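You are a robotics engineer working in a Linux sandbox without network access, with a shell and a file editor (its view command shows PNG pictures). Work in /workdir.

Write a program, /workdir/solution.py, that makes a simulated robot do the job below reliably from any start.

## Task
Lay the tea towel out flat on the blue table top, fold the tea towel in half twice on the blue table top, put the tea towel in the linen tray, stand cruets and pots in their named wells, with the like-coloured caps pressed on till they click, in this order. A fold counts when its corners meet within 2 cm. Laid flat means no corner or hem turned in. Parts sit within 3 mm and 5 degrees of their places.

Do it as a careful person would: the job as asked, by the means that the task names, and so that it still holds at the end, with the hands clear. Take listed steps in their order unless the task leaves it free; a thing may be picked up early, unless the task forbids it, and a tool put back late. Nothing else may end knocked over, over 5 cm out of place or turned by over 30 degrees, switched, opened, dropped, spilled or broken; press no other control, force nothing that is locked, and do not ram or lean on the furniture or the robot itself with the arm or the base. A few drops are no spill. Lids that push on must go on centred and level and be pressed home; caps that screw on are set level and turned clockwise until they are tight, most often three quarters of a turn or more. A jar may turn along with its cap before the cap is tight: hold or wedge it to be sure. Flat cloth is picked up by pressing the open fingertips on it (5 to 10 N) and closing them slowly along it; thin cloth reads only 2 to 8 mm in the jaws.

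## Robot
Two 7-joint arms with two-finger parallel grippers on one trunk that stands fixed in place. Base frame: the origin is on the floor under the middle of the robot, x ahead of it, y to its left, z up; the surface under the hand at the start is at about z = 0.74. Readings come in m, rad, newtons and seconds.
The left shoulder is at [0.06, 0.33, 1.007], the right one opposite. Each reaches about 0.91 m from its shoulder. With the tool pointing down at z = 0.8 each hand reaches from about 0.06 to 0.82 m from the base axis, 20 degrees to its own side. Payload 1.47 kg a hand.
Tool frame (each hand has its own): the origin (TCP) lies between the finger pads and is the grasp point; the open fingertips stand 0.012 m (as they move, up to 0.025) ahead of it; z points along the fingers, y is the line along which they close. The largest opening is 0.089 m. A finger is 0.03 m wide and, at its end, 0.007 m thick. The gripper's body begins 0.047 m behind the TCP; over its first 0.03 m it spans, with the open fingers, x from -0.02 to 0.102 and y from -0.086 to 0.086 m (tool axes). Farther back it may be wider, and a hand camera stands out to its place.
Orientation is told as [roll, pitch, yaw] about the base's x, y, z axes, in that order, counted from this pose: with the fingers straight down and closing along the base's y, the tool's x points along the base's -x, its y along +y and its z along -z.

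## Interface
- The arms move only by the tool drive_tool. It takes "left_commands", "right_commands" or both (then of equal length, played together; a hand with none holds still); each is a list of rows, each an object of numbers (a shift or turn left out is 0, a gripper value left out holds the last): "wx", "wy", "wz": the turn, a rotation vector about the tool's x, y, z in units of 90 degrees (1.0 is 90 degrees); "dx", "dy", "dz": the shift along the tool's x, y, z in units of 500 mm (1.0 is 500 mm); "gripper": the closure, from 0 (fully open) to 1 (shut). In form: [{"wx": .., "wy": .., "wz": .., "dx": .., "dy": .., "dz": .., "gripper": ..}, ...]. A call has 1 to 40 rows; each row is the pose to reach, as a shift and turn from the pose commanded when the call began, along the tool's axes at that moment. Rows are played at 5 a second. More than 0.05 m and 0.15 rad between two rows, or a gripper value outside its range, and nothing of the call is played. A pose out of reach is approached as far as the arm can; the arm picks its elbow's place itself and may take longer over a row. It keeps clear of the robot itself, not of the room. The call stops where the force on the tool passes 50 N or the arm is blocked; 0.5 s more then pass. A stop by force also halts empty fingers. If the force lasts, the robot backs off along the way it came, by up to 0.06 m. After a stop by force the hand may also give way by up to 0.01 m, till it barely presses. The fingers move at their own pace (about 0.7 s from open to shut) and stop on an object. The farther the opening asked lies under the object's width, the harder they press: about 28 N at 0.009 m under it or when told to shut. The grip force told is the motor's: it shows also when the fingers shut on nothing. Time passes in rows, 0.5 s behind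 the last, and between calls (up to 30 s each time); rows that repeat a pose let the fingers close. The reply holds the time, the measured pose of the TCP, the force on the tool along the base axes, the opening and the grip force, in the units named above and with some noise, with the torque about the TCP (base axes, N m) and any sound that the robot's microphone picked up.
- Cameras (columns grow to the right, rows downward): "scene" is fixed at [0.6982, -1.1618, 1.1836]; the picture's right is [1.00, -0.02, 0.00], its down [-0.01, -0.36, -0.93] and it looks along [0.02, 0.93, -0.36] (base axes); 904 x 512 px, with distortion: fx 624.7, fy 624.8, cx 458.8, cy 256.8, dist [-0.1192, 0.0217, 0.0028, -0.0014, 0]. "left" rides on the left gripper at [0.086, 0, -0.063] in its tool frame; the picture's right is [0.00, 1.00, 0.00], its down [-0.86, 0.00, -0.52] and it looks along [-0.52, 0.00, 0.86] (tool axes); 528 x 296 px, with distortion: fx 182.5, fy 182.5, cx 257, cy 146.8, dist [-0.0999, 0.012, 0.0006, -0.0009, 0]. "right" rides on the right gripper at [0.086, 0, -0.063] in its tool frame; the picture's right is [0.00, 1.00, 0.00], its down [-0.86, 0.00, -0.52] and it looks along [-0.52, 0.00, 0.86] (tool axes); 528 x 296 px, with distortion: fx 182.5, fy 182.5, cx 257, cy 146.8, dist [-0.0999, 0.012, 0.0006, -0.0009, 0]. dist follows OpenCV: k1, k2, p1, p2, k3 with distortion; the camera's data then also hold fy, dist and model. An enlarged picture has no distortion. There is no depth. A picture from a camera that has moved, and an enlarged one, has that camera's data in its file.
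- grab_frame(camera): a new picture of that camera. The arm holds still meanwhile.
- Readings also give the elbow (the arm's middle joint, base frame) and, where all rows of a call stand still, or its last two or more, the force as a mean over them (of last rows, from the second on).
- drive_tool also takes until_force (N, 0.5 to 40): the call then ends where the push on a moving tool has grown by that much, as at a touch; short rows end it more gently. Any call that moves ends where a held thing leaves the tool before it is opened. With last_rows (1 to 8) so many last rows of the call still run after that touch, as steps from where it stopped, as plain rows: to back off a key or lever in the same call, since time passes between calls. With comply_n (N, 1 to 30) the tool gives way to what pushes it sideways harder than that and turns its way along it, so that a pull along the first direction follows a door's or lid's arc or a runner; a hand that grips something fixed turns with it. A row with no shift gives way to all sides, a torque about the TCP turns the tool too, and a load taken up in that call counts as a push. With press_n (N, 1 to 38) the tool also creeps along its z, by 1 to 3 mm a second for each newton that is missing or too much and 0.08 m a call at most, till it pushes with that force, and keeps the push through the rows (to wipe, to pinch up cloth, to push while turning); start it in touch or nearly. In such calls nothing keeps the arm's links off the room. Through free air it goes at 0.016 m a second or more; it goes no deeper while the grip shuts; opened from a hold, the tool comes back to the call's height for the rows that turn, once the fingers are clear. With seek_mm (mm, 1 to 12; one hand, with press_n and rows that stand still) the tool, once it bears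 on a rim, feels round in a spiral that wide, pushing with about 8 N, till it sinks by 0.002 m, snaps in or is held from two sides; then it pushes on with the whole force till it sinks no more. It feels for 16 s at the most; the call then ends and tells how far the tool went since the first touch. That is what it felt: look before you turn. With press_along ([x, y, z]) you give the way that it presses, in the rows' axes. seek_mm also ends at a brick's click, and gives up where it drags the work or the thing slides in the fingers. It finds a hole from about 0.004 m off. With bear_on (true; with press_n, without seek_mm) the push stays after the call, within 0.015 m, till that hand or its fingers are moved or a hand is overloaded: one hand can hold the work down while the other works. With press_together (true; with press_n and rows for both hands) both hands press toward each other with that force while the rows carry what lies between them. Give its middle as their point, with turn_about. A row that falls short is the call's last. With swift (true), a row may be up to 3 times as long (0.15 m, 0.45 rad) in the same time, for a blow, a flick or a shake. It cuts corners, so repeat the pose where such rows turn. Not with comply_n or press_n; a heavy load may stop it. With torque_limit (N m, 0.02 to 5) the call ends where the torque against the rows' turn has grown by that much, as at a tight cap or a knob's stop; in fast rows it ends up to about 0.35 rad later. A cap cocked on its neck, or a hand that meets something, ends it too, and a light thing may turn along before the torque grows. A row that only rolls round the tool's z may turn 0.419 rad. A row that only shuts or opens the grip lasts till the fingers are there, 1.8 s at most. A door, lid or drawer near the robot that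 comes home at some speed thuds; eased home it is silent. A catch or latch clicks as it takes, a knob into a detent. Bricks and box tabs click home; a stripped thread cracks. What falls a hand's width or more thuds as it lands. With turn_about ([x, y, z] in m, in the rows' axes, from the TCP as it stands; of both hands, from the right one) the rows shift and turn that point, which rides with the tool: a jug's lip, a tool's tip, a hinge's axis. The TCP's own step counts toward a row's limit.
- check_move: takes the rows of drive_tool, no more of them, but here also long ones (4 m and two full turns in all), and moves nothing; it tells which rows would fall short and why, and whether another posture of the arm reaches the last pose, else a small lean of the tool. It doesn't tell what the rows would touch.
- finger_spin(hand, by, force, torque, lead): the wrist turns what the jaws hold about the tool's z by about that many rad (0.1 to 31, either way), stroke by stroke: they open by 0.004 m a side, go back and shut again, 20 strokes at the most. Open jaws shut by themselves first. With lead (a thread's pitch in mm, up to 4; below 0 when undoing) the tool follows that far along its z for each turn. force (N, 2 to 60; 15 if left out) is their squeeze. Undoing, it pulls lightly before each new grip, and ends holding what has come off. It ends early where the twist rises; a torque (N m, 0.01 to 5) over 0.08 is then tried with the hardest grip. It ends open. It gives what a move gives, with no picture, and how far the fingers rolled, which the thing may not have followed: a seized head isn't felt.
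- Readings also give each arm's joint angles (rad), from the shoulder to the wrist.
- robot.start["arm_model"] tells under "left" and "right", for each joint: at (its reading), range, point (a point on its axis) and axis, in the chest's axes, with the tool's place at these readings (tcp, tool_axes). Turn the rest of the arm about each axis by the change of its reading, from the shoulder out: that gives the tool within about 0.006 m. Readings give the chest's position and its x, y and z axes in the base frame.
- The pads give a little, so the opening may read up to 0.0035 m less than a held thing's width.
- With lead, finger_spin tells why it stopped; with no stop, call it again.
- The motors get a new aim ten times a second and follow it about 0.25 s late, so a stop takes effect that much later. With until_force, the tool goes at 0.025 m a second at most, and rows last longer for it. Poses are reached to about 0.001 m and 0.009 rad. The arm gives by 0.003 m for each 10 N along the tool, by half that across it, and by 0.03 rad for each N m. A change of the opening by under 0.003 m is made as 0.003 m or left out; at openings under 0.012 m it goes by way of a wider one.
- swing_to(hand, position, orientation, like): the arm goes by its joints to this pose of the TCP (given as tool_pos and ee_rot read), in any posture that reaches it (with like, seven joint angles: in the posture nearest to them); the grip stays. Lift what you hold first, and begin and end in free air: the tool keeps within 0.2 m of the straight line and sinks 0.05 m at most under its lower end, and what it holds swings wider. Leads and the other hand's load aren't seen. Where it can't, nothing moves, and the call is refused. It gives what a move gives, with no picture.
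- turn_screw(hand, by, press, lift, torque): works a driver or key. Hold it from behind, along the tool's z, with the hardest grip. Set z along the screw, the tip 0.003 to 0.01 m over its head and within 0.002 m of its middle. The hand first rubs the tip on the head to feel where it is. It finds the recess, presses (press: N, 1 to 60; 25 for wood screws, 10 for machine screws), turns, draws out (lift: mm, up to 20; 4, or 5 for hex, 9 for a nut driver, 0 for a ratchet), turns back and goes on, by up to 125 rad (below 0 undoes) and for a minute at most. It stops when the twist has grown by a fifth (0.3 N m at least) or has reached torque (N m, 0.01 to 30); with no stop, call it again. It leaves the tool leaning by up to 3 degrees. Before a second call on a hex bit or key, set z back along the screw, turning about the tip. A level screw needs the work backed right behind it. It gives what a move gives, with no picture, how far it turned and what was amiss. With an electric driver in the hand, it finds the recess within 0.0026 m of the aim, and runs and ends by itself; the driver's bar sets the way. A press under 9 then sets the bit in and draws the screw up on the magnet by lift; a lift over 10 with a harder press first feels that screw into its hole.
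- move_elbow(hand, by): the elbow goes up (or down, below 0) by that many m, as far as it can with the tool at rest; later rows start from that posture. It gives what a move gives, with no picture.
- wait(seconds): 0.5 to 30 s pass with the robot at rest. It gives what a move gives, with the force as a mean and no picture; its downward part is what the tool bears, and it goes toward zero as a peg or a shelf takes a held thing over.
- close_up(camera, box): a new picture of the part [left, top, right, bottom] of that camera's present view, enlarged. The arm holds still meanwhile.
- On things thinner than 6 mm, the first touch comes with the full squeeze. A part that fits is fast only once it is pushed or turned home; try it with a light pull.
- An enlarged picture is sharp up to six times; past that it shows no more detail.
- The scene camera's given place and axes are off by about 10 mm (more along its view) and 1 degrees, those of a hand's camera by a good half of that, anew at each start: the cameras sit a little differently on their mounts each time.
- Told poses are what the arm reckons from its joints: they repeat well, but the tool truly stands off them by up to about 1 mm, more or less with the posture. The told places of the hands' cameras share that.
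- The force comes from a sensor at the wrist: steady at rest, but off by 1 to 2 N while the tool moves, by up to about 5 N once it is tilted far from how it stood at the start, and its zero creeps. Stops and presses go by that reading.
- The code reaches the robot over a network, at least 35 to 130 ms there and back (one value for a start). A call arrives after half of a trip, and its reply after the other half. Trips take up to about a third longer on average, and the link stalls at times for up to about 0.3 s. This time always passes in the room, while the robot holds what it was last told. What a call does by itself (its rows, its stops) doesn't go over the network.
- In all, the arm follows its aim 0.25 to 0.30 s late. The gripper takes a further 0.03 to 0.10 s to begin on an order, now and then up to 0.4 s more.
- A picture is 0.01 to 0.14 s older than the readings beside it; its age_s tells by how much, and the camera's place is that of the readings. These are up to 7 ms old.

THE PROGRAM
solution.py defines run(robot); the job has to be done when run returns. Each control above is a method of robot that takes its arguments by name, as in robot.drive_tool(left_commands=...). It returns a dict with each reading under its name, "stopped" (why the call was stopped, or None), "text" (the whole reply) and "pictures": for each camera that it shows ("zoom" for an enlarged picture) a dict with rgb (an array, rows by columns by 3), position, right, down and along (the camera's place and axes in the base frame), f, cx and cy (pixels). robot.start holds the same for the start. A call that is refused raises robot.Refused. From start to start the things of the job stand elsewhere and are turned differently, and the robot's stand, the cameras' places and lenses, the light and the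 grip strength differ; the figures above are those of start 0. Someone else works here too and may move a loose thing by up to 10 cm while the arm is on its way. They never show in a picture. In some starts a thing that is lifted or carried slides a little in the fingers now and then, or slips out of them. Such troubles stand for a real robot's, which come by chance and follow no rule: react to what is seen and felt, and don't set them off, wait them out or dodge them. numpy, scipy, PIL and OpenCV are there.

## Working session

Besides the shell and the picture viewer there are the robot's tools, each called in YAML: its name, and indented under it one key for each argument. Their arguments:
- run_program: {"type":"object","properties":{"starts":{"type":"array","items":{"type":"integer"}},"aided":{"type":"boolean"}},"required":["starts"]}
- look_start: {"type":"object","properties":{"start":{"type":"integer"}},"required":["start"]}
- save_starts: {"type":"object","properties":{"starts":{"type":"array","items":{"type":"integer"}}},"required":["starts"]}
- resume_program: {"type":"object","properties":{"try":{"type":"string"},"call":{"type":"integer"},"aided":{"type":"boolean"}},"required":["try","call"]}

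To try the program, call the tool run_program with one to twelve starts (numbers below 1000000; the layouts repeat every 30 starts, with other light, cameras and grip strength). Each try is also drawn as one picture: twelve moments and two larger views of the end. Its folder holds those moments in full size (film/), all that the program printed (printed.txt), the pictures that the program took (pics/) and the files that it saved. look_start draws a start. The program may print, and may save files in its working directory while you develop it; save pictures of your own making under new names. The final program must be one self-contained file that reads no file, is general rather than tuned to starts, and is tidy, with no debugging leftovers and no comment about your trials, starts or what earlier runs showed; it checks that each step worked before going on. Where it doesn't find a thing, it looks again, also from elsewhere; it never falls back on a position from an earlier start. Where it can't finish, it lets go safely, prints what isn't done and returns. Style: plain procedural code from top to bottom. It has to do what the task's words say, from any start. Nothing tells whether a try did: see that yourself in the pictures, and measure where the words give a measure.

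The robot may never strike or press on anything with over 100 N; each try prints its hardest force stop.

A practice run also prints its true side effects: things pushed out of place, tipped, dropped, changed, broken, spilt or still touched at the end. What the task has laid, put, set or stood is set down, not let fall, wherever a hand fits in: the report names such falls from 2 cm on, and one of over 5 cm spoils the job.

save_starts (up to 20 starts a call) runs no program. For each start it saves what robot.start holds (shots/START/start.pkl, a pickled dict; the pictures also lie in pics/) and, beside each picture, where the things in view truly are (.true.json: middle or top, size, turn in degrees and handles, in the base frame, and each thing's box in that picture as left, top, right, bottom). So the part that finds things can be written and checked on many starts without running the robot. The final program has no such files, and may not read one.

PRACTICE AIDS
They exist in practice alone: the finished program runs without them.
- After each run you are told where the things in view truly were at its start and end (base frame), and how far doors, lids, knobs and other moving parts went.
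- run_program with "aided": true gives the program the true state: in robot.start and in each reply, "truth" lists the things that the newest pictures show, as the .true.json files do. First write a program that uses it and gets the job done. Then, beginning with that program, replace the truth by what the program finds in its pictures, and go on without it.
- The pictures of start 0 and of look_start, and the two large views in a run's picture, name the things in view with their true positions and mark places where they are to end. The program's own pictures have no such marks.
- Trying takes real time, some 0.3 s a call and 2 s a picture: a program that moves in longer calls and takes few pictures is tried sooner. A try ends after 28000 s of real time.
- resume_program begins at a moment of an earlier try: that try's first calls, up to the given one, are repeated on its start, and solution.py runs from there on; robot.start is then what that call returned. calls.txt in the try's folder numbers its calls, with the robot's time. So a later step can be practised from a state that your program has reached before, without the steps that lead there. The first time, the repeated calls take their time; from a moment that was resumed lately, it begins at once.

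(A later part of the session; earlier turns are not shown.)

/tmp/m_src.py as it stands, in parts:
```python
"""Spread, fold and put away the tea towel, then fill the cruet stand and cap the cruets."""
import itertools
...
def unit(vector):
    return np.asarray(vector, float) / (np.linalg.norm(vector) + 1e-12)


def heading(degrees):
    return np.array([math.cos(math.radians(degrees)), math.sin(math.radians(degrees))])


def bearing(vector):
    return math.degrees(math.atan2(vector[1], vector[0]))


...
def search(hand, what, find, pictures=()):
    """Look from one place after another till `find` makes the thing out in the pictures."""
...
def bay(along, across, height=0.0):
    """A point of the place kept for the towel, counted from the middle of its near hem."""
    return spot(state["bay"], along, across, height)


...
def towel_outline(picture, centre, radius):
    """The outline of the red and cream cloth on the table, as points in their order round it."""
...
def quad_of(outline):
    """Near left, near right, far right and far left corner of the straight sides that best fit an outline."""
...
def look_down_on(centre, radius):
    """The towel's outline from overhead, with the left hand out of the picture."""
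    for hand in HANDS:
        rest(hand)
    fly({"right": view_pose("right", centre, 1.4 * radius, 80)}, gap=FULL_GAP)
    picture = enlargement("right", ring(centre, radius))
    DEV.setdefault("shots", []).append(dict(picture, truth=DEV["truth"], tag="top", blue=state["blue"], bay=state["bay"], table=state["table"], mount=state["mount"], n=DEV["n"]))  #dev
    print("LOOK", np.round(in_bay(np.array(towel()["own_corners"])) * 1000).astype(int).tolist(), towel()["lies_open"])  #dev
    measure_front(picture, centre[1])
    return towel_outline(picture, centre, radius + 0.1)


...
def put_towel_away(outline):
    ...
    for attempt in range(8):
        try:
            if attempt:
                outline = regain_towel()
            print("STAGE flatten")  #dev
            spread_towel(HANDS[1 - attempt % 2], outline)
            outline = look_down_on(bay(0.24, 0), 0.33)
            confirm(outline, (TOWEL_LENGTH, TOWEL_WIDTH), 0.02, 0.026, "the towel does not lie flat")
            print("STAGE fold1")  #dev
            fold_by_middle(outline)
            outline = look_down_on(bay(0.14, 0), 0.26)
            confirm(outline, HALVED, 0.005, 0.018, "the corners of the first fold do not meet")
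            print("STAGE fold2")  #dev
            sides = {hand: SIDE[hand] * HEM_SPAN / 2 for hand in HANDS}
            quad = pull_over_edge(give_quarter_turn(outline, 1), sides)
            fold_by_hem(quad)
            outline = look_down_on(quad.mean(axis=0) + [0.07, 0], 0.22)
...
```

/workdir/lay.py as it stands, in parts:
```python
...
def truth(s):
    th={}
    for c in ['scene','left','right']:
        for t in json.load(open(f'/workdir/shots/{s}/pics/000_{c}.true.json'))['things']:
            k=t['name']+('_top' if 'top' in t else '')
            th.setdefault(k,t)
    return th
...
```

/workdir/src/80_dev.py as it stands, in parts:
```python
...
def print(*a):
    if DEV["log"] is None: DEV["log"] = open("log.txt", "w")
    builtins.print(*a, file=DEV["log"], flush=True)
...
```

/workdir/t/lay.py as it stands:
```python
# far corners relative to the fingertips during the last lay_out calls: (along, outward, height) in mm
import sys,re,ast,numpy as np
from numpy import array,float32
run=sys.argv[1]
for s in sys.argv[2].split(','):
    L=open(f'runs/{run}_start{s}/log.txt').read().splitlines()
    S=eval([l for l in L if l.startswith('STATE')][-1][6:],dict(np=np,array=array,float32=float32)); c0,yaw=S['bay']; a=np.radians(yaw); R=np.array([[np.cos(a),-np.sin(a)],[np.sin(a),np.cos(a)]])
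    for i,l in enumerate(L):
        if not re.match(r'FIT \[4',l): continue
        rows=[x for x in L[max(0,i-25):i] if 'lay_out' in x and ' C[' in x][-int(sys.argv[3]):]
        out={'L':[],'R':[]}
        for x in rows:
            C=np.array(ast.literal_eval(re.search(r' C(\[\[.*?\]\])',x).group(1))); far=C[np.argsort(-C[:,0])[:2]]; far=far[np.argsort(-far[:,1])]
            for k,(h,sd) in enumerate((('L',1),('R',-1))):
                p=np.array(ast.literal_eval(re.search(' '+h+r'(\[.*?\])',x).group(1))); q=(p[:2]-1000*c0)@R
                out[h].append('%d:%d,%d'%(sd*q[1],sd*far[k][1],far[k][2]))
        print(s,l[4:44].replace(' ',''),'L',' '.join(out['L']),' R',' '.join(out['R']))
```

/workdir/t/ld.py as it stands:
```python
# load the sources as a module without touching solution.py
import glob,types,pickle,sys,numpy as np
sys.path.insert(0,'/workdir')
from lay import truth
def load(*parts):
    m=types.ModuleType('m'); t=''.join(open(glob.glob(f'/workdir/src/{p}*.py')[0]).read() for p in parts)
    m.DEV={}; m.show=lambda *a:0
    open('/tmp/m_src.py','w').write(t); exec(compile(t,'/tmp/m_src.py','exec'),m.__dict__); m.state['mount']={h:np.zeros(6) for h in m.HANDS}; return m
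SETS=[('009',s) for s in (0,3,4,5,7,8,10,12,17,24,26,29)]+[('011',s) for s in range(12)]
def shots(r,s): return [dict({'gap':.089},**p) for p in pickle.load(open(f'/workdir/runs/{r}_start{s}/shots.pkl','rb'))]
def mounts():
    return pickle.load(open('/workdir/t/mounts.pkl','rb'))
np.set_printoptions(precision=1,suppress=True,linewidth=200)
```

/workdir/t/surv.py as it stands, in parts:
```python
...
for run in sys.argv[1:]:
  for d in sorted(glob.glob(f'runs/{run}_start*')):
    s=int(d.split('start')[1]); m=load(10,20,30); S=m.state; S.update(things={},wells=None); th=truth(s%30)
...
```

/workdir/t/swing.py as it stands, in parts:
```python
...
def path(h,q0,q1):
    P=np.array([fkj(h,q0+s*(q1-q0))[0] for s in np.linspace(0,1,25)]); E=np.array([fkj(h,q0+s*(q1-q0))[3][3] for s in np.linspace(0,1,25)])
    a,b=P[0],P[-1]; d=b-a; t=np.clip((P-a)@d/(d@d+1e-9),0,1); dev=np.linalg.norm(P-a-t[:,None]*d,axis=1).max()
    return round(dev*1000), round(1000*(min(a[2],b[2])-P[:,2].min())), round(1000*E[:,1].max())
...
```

View /workdir/v.png

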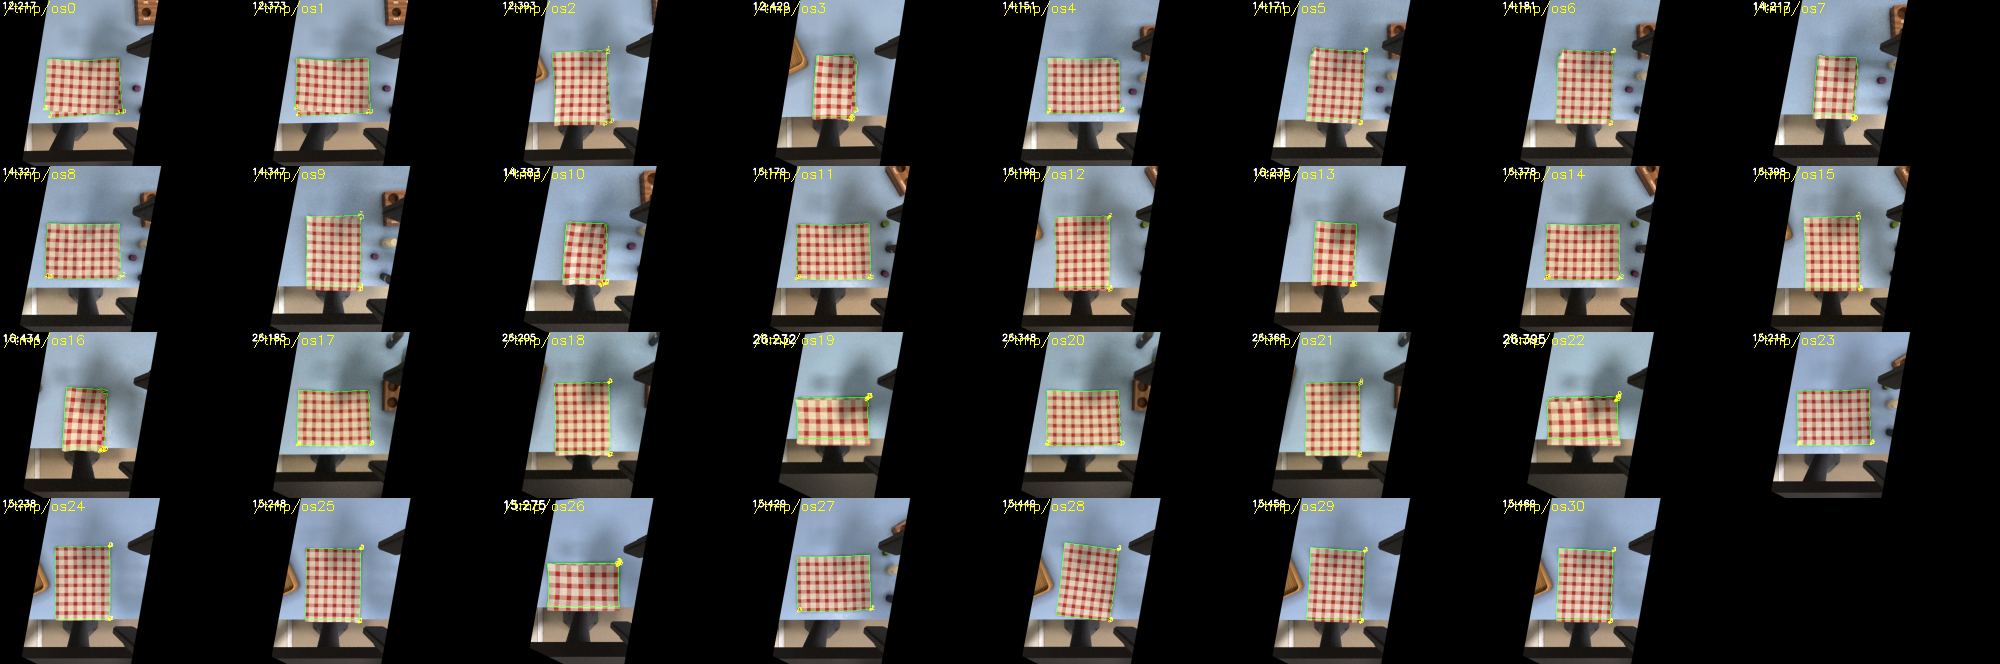

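```bash
cd /workdir && cat > t/mid.py <<'EOF'
import sys; sys.path.insert(0,'/workdir/t')
from ld import *
import re,ast,glob
from numpy import array,float32
m=load(10,20,30,35,40,45); S=m.state
for run in sys.argv[1:]:
  for d in sorted(glob.glob(f'runs/{run}_start*')):
    L=open(d+'/log.txt').read().splitlines(); st=[l for l in L if l.startswith('STATE')]
    if not st: continue
    S.update(eval(st[-1][6:],dict(np=np,array=array,float32=float32)))
    shots_=[p for p in pickle.load(open(d+'/shots.pkl','rb')) if p.get('tag')=='top']
    for i,l in enumerate(L):
        if l!='STAGE fold1': continue
        row=next(x for x in L[i:] if ' pinch<' in x and ' C[' in x or 'travel<pinch' in x); n=int(row.split()[0])
        p=max((p for p in shots_ if p['n']<n),key=lambda p:p['n']); T=np.array(next(t for t in p['truth'] if t['name']=='tea towel')['own_corners'])[:,:2]
        o=m.towel_outline(p,m.bay(.24,0),.43); q=m.quad_of(o); T=np.array([T[np.argmin(np.linalg.norm(T-c,axis=1))] for c in q])
        H=[np.array(ast.literal_eval(re.search(' '+h+r'(\[.*?\])',row).group(1)))[:2]/1000 for h in 'LR']
        a,b=(T[0]+T[3])/2,(T[1]+T[2])/2; nrm=m.heading(m.bearing(a-b)-90)
        ways=[m.unit(q[3]-q[0]),m.unit(q[2]-q[1])]
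        a2,b2=q[0]+.2365*ways[0],q[1]+.2365*ways[1]; new=[a2+.11*(b2-a2),b2+.11*(a2-b2)]
        a3,b3=(q[0]+q[3])/2,(q[1]+q[2])/2; new2=[a3+.11*(b3-a3),b3+.11*(a3-b3)]
        res=next((x for x in L[i:] if x.startswith('MATCH')),'')
        f=lambda P:np.round([1000*(h-a)@nrm for h in P],1)
        print(d[5:].replace('_start',':'),'hand',f(H),'near+',f(new),'mid',f(new2),'corner err',np.round(1000*(q-T)@nrm).astype(int),'len',np.round(1000*np.linalg.norm(T[[3,2]]-T[:2],axis=1)).astype(int),res[6:])
EOF
python3 t/mid.py 056 057
```

```text
056:12 hand [-5.1  0.1] near+ [-4.6  0.1] mid [-7.8 -3.8] corner err [ -6   0  -7 -11] len [471 471] [[-2, 2], [-4, 2]] max 315
056:13 hand [ 1.5 -1.5] near+ [-0.2 -0. ] mid [-2.5 -2.5] corner err [-1 -2 -3 -4] len [471 469] [[-3, 9], [-4, 9]] max 324
056:14 hand [ 1.1 -1.7] near+ [-0.5  0.8] mid [-0.5 -0.4] corner err [-1  0 -1  0] len [473 471] [[-1, 1], [-1, -1]] max 316
056:15 hand [-2.1  1.6] near+ [-0.1 -0.3] mid [-1.6 -0.8] corner err [-2 -1  0 -2] len [470 471] [[3, -3], [3, -2]] max 319
056:16 hand [-3.   0.5] near+ [ 0.6 -2.3] mid [-1.7 -1.7] corner err [ 0 -2 -1 -3] len [470 474] [[0, 12], [0, 5]] max 323
056:17 hand [-1.6 -3.4] near+ [-1.7 -5.1] mid [ -4.  -10.1] corner err [ -1  -6 -16  -6] len [474 472] [[2, 1], [3, 0]] max 318
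056:20 hand [-0.8 -0.6] near+ [ 0.3 -0.4] mid [-0.3 -1.4] corner err [-1 -1 -2  1] len [470 471] [[1, -4], [0, -1]] max 320
056:26 hand [-1.1  1.5] near+ [-1.6  1.9] mid [-2.2 -0.1] corner err [-3  2 -2 -2] len [471 472] [[-2, -1], [-4, 4]] max 316
056:7 hand [-0.3 -2.7] near+ [-1.3 -2.7] mid [-5.2 -3. ] corner err [-2 -2 -4 -9] len [472 475] [[1, 0], [-1, 0]] max 316
057:12 hand [-6.2 -0.6] near+ [-6.5 -2.1] mid [-6.5 -4.5] corner err [-6 -1 -7 -7] len [474 473] [[4, -25], [-32, -23]] max 339
057:12 hand [-7.   3.2] near+ [-5.3  0.2] mid [-7.1 -2.2] corner err [ -5  -3   0 -11] len [475 465] [[-28, -9], [0, -15]] max 328
057:14 hand [-0.1 -0.9] near+ [-0.4  1.9] mid [-1.6  0.8] corner err [-1  2  0 -3] len [472 472] [[-5, 2], [-3, 0]] max 317
057:14 hand [ 2.4 -0.5] near+ [0.9 1.6] mid [0.3 0.6] corner err [-1  2 -1  2] len [469 474] [[2, 15], [-10, 17]] max 332
057:15 hand [-3.9 -0.1] near+ [-4.2 -1.3] mid [-5.1 -3.5] corner err [-4 -3 -4 -7] len [474 470] [[3, -2], [-1, 0]] max 318
057:15 hand [-2.3  1.8] near+ [-2.6  0.6] mid [-3.8 -3.9] corner err [-2  0 -7 -6] len [476 470] [[-1, 0], [-2, 2]] max 316
057:16 hand [-4.8  1.8] near+ [-1.3 -3.3] mid [-3.2 -1. ] corner err [-5 -4  2 -2] len [466 473] [[-2, 9], [3, 8]] max 324
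057:16 hand [ 2.2 -1.7] near+ [ 0.1 -0.6] mid [ 0.5 -1.8] corner err [-1 -2 -2  3] len [471 471] [[-3, 8], [-5, 12]] max 325
057:17 hand [-2.7 -0.6] near+ [-1.3 -1.7] mid [-2.2 -5. ] corner err [ 0 -4 -7 -3] len [475 469] [[0, 1], [0, 6]] max 319
057:19 hand [-2.9 -2.1] near+ [-2.3 -4.4] mid [-0.3 -2.7] corner err [-4 -5 -1  4] len [469 472] [[1, -1], [1, 3]] max 319
057:19 hand [-3.1 -1.9] near+ [-2.6 -2.8] mid [-1.2 -1.2] corner err [-6 -4  2  3] len [467 470] [[2, -2], [1, 0]] max 317
057:20 hand [-4.8 -2.8] near+ [-4.4 -3.1] mid [-2.8 -3.1] corner err [-6 -4 -2  0] len [471 470] [[0, 2], [2, 3]] max 320
057:26 hand [-3.3  1.9] near+ [-2.2 -0.9] mid [-2.6 -0.2] corner err [-3 -1  2 -3] len [472 471] [[1, -1], [2, 0]] max 318
057:26 hand [-2.5  4.5] near+ [-0.9  2.2] mid [-3.5  2.6] corner err [-3  1  6 -6] len [470 469] [[-1, -10], [-2, -7]] max 325
```

```bash
cd /workdir && cat > t/f2e.py <<'EOF'
# fold 2: true corners in the table-front frame at each look, and the hands
import sys,re,ast,glob,numpy as np
from numpy import array,float32
sys.path.insert(0,'/workdir'); from lay import truth
run=sys.argv[1]
for s in sys.argv[2].split(','):
    L=open(f'runs/{run}_start{s}/log.txt').read().splitlines()
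    S=eval([l for l in L if l.startswith('STATE')][-1][6:],dict(np=np,array=array,float32=float32)); c0,yaw=S['bay']; a=np.radians(yaw); R=np.array([[np.cos(a),-np.sin(a)],[np.sin(a),np.cos(a)]])
    front=1000*(truth(int(s)%30)['blue table top_top']['top'][0]-.35) if 'blue table top_top' in truth(int(s)%30) else 330
    on=0
    for l in L:
        if l.startswith('STAGE'): on=l=='STAGE fold2'; on and print('--',s)
        if not on: continue
        if l.startswith(('OVERHANG','AIM','GRIP','FAR')): print('   ',re.sub(r'\{.*\}|np.float64','',l)[:60]); continue
        if ' C[' in l and re.search(sys.argv[3],l):
            C=np.array(ast.literal_eval(re.search(r' C(\[\[.*?\]\])',l).group(1))); W=np.c_[C[:,:2]@R.T+1000*c0-[front,0],C[:,2]].round().astype(int)
            H=[(np.array(ast.literal_eval(x))-[front,0,740]).round().astype(int).tolist() for x in re.findall(r' [LR](\[.*?\])',l)]
            print('   ',l.split()[1][:14],str(H).replace(' ',''),str(W.tolist()).replace(' ',''))
EOF
python3 t/f2e.py 057 14,15,16,19 '^\d+ (drag|scoop|lead|open_ahead)' | awk '!/scoop/ || (++k%2==0)' | cut -c1-150
```

```text
-- 14
    drag<give_quar [[233,144,32],[81,-69,31]] [[43,-123,4],[40,192,6],[43,192,1],[48,-125,1]]
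    drag<give_quar [[72,72,27],[291,-72,26]] [[335,-124,3],[20,-88,6],[21,-86,1],[335,-121,1]]
    drag<pull_over [[92,104,32],[72,-50,32]] [[334,-125,3],[20,-88,6],[21,-86,1],[334,-122,1]]
    drag<pull_over [[32,104,26],[31,-50,26]] [[297,-112,3],[-19,-89,5],[-17,-88,-4],[297,-109,1]]
    OVERHANG [(4.8), (18.3)]  0.3304999999999985
    drag<pull_over [[46,102,32],[33,-53,32]] [[297,-112,3],[-19,-91,5],[-17,-89,-3],[297,-109,1]]
    drag<pull_over [[32,101,27],[33,-52,26]] [[294,-105,4],[-19,-91,6],[-17,-89,-3],[295,-102,1]]
    OVERHANG [(13.8), (21.2)]  0.3307499999999983
    scoop<fold_by_ [[3,88,41],[2,-68,41]] [[294,-105,4],[5,-92,35],[5,-89,32],[295,-102,1]]
    GRIP [0.0023, 0.0032]
    lead<fold_by_h [[142,84,155],[139,-71,155]] [[294,-105,4],[140,-95,147],[139,-92,145],[295,-102,1]]
    FAR left [ -3.5 -12.5]
    FAR right [-0.5 -0.5]
    AIM -1.7631157567813744 0.106731355
    lead<fold_by_h [[268,81,45],[263,-72,45]] [[294,-105,4],[264,-96,37],[263,-94,36],[295,-102,1]]
    open_ahead<fol [[317,80,45],[313,-74,45]] [[294,-105,3],[290,-101,4],[285,-99,6],[295,-102,1]]
-- 14
    drag<give_quar [[236,152,32],[82,-69,32]] [[46,202,1],[41,-113,3],[51,-130,1],[44,187,1]]
    drag<give_quar [[71,71,27],[299,-72,26]] [[26,-108,1],[339,-116,3],[355,-109,1],[40,-110,1]]
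    drag<pull_over [[80,85,32],[77,-70,33]] [[26,-109,1],[339,-116,3],[355,-109,1],[40,-110,1]]
    drag<pull_over [[31,85,26],[32,-69,27]] [[-16,-108,-5],[298,-116,3],[314,-108,1],[-4,-110,1]]
    OVERHANG [(12.2), (15.3)]  0.33024999999999693
    scoop<fold_by_ [[2,78,42],[1,-77,42]] [[2,-104,39],[298,-116,3],[314,-108,1],[1,-106,20]]
    GRIP [0.0029, 0.0023]
    lead<fold_by_h [[140,77,155],[141,-77,154]] [[141,-104,151],[298,-116,3],[314,-108,1],[133,-105,135]]
    FAR left [ 8.5 -6.5]
    FAR right [-0.5  5.5]
    AIM -0.852612736170812 0.11020901
    lead<fold_by_h [[283,81,45],[280,-74,44]] [[281,-101,41],[297,-116,3],[313,-109,1],[272,-102,25]]
    open_ahead<fol [[333,80,45],[329,-75,44]] [[314,-105,6],[297,-116,3],[313,-109,1],[294,-104,11]]
-- 15
    drag<give_quar [[234,-35,32],[81,-252,32]] [[47,-306,1],[40,12,1],[41,12,2],[44,-304,6]]
    drag<give_quar [[71,42,26],[292,-102,26]] [[342,-145,1],[25,-151,1],[25,-151,3],[340,-148,6]]
    drag<pull_over [[71,42,32],[74,-112,31]] [[342,-145,1],[25,-151,1],[25,-150,3],[341,-148,6]]
    drag<pull_over [[39,42,26],[38,-111,27]] [[318,-148,1],[0,-150,1],[-1,-149,2],[317,-151,5]]
    OVERHANG [(3.7), (0.7)]  0.3304999999999985
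    drag<pull_over [[47,43,32],[49,-112,32]] [[318,-148,1],[0,-151,1],[-1,-150,2],[316,-151,6]]
    drag<pull_over [[39,42,26],[39,-111,26]] [[308,-153,1],[-10,-149,0],[-11,-148,2],[306,-155,5]]
    OVERHANG [(8.3), (8.2)]  0.3292499999999983
    scoop<fold_by_ [[3,57,42],[2,-97,42]] [[308,-153,1],[-2,-147,26],[-2,-147,29],[306,-155,6]]
    GRIP [0.0027, 0.0027]
    lead<fold_by_h [[139,57,155],[139,-98,154]] [[308,-152,1],[130,-148,141],[131,-147,144],[306,-155,6]]
    FAR left [-0.5  1. ]
    FAR right [1.  2.5]
    AIM -0.6263510670915764 0.12942724
    lead<fold_by_h [[284,53,45],[282,-99,46]] [[308,-153,1],[275,-148,29],[286,-148,37],[307,-155,6]]
    open_ahead<fol [[333,53,44],[331,-99,46]] [[308,-153,1],[304,-152,8],[313,-151,7],[307,-156,4]]
-- 15
    drag<give_quar [[233,-34,32],[82,-252,32]] [[37,11,3],[45,-303,2],[47,-305,1],[38,11,1]]
    drag<give_quar [[71,26,26],[294,-118,26]] [[15,-134,3],[325,-181,2],[327,-179,1],[14,-132,1]]
    drag<pull_over [[91,59,31],[67,-94,32]] [[15,-134,3],[325,-182,2],[327,-180,1],[14,-132,1]]
    drag<pull_over [[37,60,27],[37,-95,26]] [[-6,-133,2],[305,-173,2],[308,-171,1],[-6,-132,0]]
    OVERHANG [(-14.3), (6.7)]  0.33074999999999716
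    drag<pull_over [[66,59,32],[44,-95,33]] [[-6,-134,1],[305,-173,2],[308,-171,1],[-6,-133,0]]
    drag<pull_over [[39,59,26],[40,-94,26]] [[-9,-134,1],[300,-157,2],[303,-155,1],[-9,-133,-1]]
    OVERHANG [(5.2), (18.8)]  0.32949999999999696
    drag<pull_over [[45,56,32],[31,-99,31]] [[-10,-138,-1],[300,-157,2],[303,-155,1],[-10,-136,-3]]
    drag<pull_over [[38,54,26],[38,-98,26]] [[-8,-138,1],[300,-154,2],[302,-152,1],[-9,-137,-1]]
    OVERHANG [(9.7), (20.2)]  0.32974999999999677
-- 16
    drag<give_quar [[233,60,32],[78,-161,32]] [[40,111,1],[43,-205,1],[40,-213,2],[42,102,3]]
    drag<give_quar [[71,71,26],[298,-73,27]] [[27,-123,1],[342,-106,1],[350,-108,1],[36,-120,4]]
    drag<pull_over [[73,70,32],[78,-84,32]] [[26,-123,1],[342,-109,1],[350,-111,2],[36,-119,4]]
    drag<pull_over [[38,69,26],[39,-83,27]] [[-11,-121,-2],[305,-117,1],[313,-120,2],[-3,-119,3]]
    OVERHANG [(9.7), (9.7)]  0.3304999999999985
    scoop<fold_by_ [[4,77,41],[3,-77,42]] [[0,-118,32],[301,-120,1],[309,-123,2],[3,-119,28]]
    GRIP [0.0027, 0.0027]
    lead<fold_by_h [[140,78,154],[142,-75,154]] [[135,-115,146],[301,-120,1],[309,-123,2],[136,-117,141]]
    FAR left [-6.5 -2. ]
    FAR right [-6.5  1. ]
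    AIM 1.6821004031556441 0.12223088
    lead<fold_by_h [[278,77,45],[283,-77,44]] [[280,-118,35],[301,-120,1],[309,-123,2],[284,-119,31]]
    open_ahead<fol [[329,79,45],[332,-75,44]] [[300,-121,9],[301,-120,1],[309,-123,2],[300,-122,8]]
-- 16
    drag<give_quar [[235,60,32],[77,-158,32]] [[39,113,2],[37,-200,2],[42,-212,1],[42,105,1]]
    drag<give_quar [[71,72,26],[297,-71,26]] [[30,-127,2],[340,-110,3],[352,-105,1],[37,-123,1]]
    drag<pull_over [[73,70,32],[78,-84,32]] [[30,-127,2],[341,-111,2],[353,-106,1],[37,-123,1]]
    drag<pull_over [[39,68,26],[39,-85,27]] [[-9,-125,5],[304,-118,2],[316,-114,1],[-2,-122,1]]
    OVERHANG [(11.2), (9.8)]  0.32924999999999716
    scoop<fold_by_ [[4,78,42],[3,-78,42]] [[4,-122,35],[302,-119,2],[315,-115,1],[2,-119,21]]
    GRIP [0.0031, 0.0027]
    lead<fold_by_h [[137,80,154],[141,-72,156]] [[143,-116,148],[302,-118,2],[314,-115,1],[132,-111,138]]
    FAR left [ 7. -5.]
    FAR right [-2.  4.]
    AIM 0.02347095478700112 0.12406446
    lead<fold_by_h [[288,87,45],[289,-68,45]] [[298,-109,37],[302,-118,2],[314,-115,1],[289,-109,27]]
    open_ahead<fol [[339,87,45],[338,-67,44]] [[320,-113,5],[302,-118,2],[313,-115,1],[305,-110,12]]
-- 19
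    drag<give_quar [[240,-21,32],[97,-248,32]] [[66,-303,2],[42,15,2],[41,12,9],[65,-302,5]]
    drag<give_quar [[70,14,26],[294,-134,26]] [[338,-182,2],[21,-181,2],[22,-181,3],[338,-183,5]]
    drag<pull_over [[70,14,31],[68,-140,33]] [[338,-182,2],[20,-179,2],[21,-181,3],[338,-183,5]]
    drag<pull_over [[38,14,26],[38,-140,26]] [[311,-184,2],[-8,-179,1],[-7,-180,3],[310,-185,5]]
    OVERHANG [(6.8), (9.7)]  0.27949999999999847
    scoop<fold_by_ [[2,28,42],[4,-127,42]] [[310,-184,2],[-1,-177,26],[3,-180,29],[309,-185,5]]
    GRIP [0.0026, 0.0026]
    lead<fold_by_h [[142,24,155],[138,-128,155]] [[310,-184,2],[133,-179,141],[135,-181,144],[310,-185,5]]
    FAR left [ 5.5 -0.5]
    FAR right [2.5 1. ]
    AIM -1.979130636216027 0.13045274
    lead<fold_by_h [[294,25,45],[288,-130,45]] [[311,-184,1],[294,-180,29],[298,-181,34],[310,-185,5]]
    open_ahead<fol [[343,23,44],[338,-131,44]] [[310,-184,1],[299,-183,7],[319,-183,2],[310,-186,3]]
-- 19
    drag<give_quar [[237,-20,32],[96,-246,32]] [[66,-300,4],[44,16,1],[43,16,3],[64,-298,10]]
    drag<give_quar [[69,12,26],[295,-132,26]] [[334,-183,4],[19,-168,1],[19,-169,3],[332,-184,12]]
    drag<pull_over [[75,25,32],[68,-130,32]] [[334,-184,5],[19,-168,1],[19,-169,3],[333,-185,11]]
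    drag<pull_over [[38,24,26],[38,-129,26]] [[314,-173,4],[-1,-168,1],[-2,-169,5],[313,-174,10]]
    OVERHANG [(3.8), (3.7)]  0.2794999999999973
    scoop<fold_by_ [[3,37,42],[3,-118,42]] [[314,-173,4],[-1,-167,10],[3,-170,20],[313,-174,10]]
    GRIP [0.0019, 0.0026]
    lead<fold_by_h [[141,34,154],[139,-120,154]] [[314,-173,5],[117,-165,127],[137,-172,136],[313,-174,10]]
    FAR left [ 5.5 -0.5]
    FAR right [5.5 2.5]
    AIM -0.9205720536878061 0.1306468
    lead<fold_by_h [[299,36,45],[296,-118,46]] [[318,-172,4],[303,-163,27],[308,-167,30],[318,-173,8]]
    open_ahead<fol [[348,36,44],[346,-118,46]] [[318,-172,4],[314,-167,8],[323,-169,6],[318,-173,6]]
```

```bash
cd /workdir && for s in 7 12 13 14 15 16 17 18 19 20 26 29; do echo -n "$s: "; grep -E "^(STAGE flatten|LOW|span|Beginning|CORNER)" runs/057_start$s/log.txt | python3 -c "
import sys,re
o=[]
for l in sys.stdin:
    if l.startswith('LOW'): v=re.findall(r'-?\d+\.\d*',l); o.append('L(%d,%d,%d|%d)'%(*[1000*float(x) for x in v[:3]],1000*float(v[5])))
    elif l.startswith('span'): o.append('s'+l[7:10])
    elif l.startswith('CORNER'): o.append('c'+l.split()[-1])
    elif l.startswith('STAGE'): o.append('\n   #')
    else: o.append('!'+l[27:45])
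print(' '.join(o))"; done; grep -h "^CAL" runs/057_start{12,15,19,20,14}/log.txt | cut -c1-220
```

```text
7: 
   # c1.66 c2.09 c1.11 c1.66 L(44,18,-8|-440) s452 L(-6,-2,-15|-477) s506 L(-83,18,-21|-431) s498 L(2,15,16|-460) s477 L(-6,-38,-36|-444) s492 !the towel's opposi 
   # c2.24 c1.95 c4.86 c6.04 L(12,14,3|-539) s400 L(-4,98,-37|-435) s509 L(13,-10,3|-455) s511 c0.89 c1.25 s522 c0.71 s226 !the towel does not
12: 
   # c2.95 c4.21 c4.49 c5.57 L(-3,42,4|-496) s428 L(-28,-30,-13|-479) s479 L(-4,21,12|-496) s566 c0.87 c0.58 s524 c0.76 s226 !the corners of the 
   # c4.25 c3.48 c3.33 c6.71 L(10,-61,-42|-462) s341 L(9,0,-4|-492) s378 L(-83,-42,-35|-445) s371 L(9,19,2|-482) s372 L(8,6,-10|-510) s588 c0.74 c0.64 s530 c0.79 s226 c0.6 c0.4 !stopped in row 21 
13: 
   # c5.63 c7.0 c7.34 c5.54 L(10,34,1|-501) s420 L(16,-63,-7|-473) s481 L(-6,4,1|-485) s547 c2.21 c6.43 !no corner of the t 
   # c1.75 c1.75 c3.08 c5.77 L(1,1,-10|-490) s554 c0.71 c0.4 s517 c0.77 s225 !the towel does not 
   # c3.53 c6.6 c0.57 c3.53 L(-14,-13,4|-492) s462 L(-10,-12,-4|-488) s551 c0.49 c0.71 s524 c0.63 s225 !the towel does not
14: 
   # c3.73 c4.74 c7.17 c3.67 L(7,-4,4|-480) s526 c0.8 c0.55 s527 c0.37 s226 c1.31 c0.71 !stopped in row 21  
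   # c4.68 c3.29 c3.29 c1.35 L(5,-36,-9|-459) s251 L(15,-3,-13|-511) s602 c0.93 c0.7 s523 c0.86 s225 c1.11 c1.12 !stopped in row 21 
15: 
   # c4.92 c4.29 c5.35 c4.92 c5.21 c5.38 c7.48 c5.21 L(4,26,18|-474) s493 L(18,13,-5|-483) s560 c0.7 c0.6 s521 c0.83 s225 c0.47 c0.67 !stopped in row 5 ( 
   # c3.96 c3.14 c2.0 c1.19 L(15,6,-3|-493) s500 L(-1,-38,4|-508) s566 c0.83 c0.73 s525 c3.35 L(6,13,-13|-491) s563 c0.52 s226 !the towel could no
16: 
   # c2.87 c2.15 c2.55 c5.07 L(2,-1,10|-466) s510 c0.73 c2.67 L(2,-15,37|-497) s517 c0.76 s226 c0.71 c0.91 !stopped in row 18  
   # c3.39 c3.03 c3.09 c2.96 L(-7,62,-8|-488) s305 L(-3,-7,15|-483) s372 L(10,5,-6|-494) s571 c3.2 c0.44 L(-5,6,12|-504) s545 c0.49 s227 c0.83 c0.71 !stopped in row 18 
17: 
   # c4.07 c6.16 c7.82 c2.95 L(5,-5,4|-504) s496 L(-27,6,13|-501) s548 c0.75 c0.59 s527 c0.79 s226 c0.54 c0.8
18: 
   # c6.52 c6.17 c6.43 c5.11 L(-9,-10,5|-509) s528 c0.82 c3.99 L(-1,2,-14|-490) s568 c0.53 s225 !the towel does not 
   # c5.45 c3.15 c2.67 c1.13 L(-5,4,2|-502) s479 L(-19,14,20|-512) s559 c0.62 c0.83 s521 c0.31 s226 !the towel does not 
   # c2.27 c1.05 c1.51 c2.12 L(-1,-17,10|-502) s499 L(-16,0,-6|-486) s560 c0.46 c0.92 s528 c0.55 s226 !the towel does not
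19: 
   # c4.85 c5.92 c2.4 c3.26 L(-5,9,5|-473) s497 L(5,-20,9|-493) s562 c0.86 c0.58 s527 c0.83 s226 c0.33 c0.55 !stopped in row 5 ( 
   # c0.49 c2.55 c2.68 c0.51 L(86,42,-72|-408) s315 L(4,1,12|-484) s416 L(-4,8,3|-499) s559 c0.66 c0.71 s527 c0.65 s225 c0.33 c0.58 !stopped in row 7 (
20: 
   # c4.05 c4.62 c6.33 c4.88 L(-8,-9,24|-496) s502 L(10,-19,-1|-475) s556 c1.1 c2.03 L(-15,-1,-1|-487) s556 c0.63 s226 c0.33 c0.67
26: 
   # c6.94 c7.67 c3.47 c6.07 L(22,13,-1|-491) s446 L(30,-11,16|-520) s522 c1.25 c0.8 s525 c1.02 s226 c0.56 c0.77 !the towel is not w 
   # c3.53 c3.53 c3.53 c2.55 L(14,-19,-1|-499) s520 c0.46 c0.8 s531 c1.6 s226 c0.55 c0.67 !the towel is not w
29: 
   # c3.55 c3.81 c0.87 c3.03 L(22,14,4|-492) s422 L(-14,-26,3|-491) s503 L(-1,-20,5|-477) s548 c1.35 c2.27 L(0,8,31|-491) s511 c1.34 s210 !the towel does not 
   # c3.92 c3.07 c3.36 c4.92 L(-19,43,1|-505) s420 L(13,93,-20|-448) s462 L(9,-13,-2|-466) s471 L(19,60,-10|-486) s490 L(1,-27,1|-489) s474 !the towel's opposi
CAL 24 [0, 20, 11, 1, 1, 1, 19, 1, 0, 1, 0, 1, 1, 1, 1, 0, 2, 1, 1, 0, 0, 0, 0, 1] [  2.   4.  -4.  -4.  -8. -10.   2.   3.  -6.  -4.  -1. -19.]
CAL 25 [0, 0, 1, 1, 1, 2, 0, 0, 0, 1, 1, 3, 1, 0, 0, 2, 1, 0, 1, 0, 12, 1, 1, 18, 1] [ -0.  -0.  -6. -12.   1.   1.  -1.   3.  -1.  -6.  -4.   1.]
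CAL 26 [2, 1, 0, 1, 34, 1, 0, 2, 4, 1, 4, 1, 1, 0, 1, 1, 4, 0, 4, 1, 0, 3, 2, 1, 5, 3] [ 3.  4.  1.  2. -1. 14. -0.  4.  9.  5.  1. 20.]
CAL 25 [3, 1, 3, 35, 0, 0, 0, 1, 0, 0, 2, 0, 1, 1, 3, 1, 2, 2, 1, 0, 0, 1, 0, 0, 0] [  6.  -3.  -0.  -7.  -0.   2.   0.  -5. -16.   7.   8.   6.]
CAL 25 [0, 0, 1, 1, 79, 0, 1, 0, 0, 1, 0, 22, 1, 1, 0, 1, 0, 1, 2, 1, 1, 0, 1, 1, 1] [-1. -3. 10. -7. -1. -5. -0. -1.  7. 11. -9.  4.]
```

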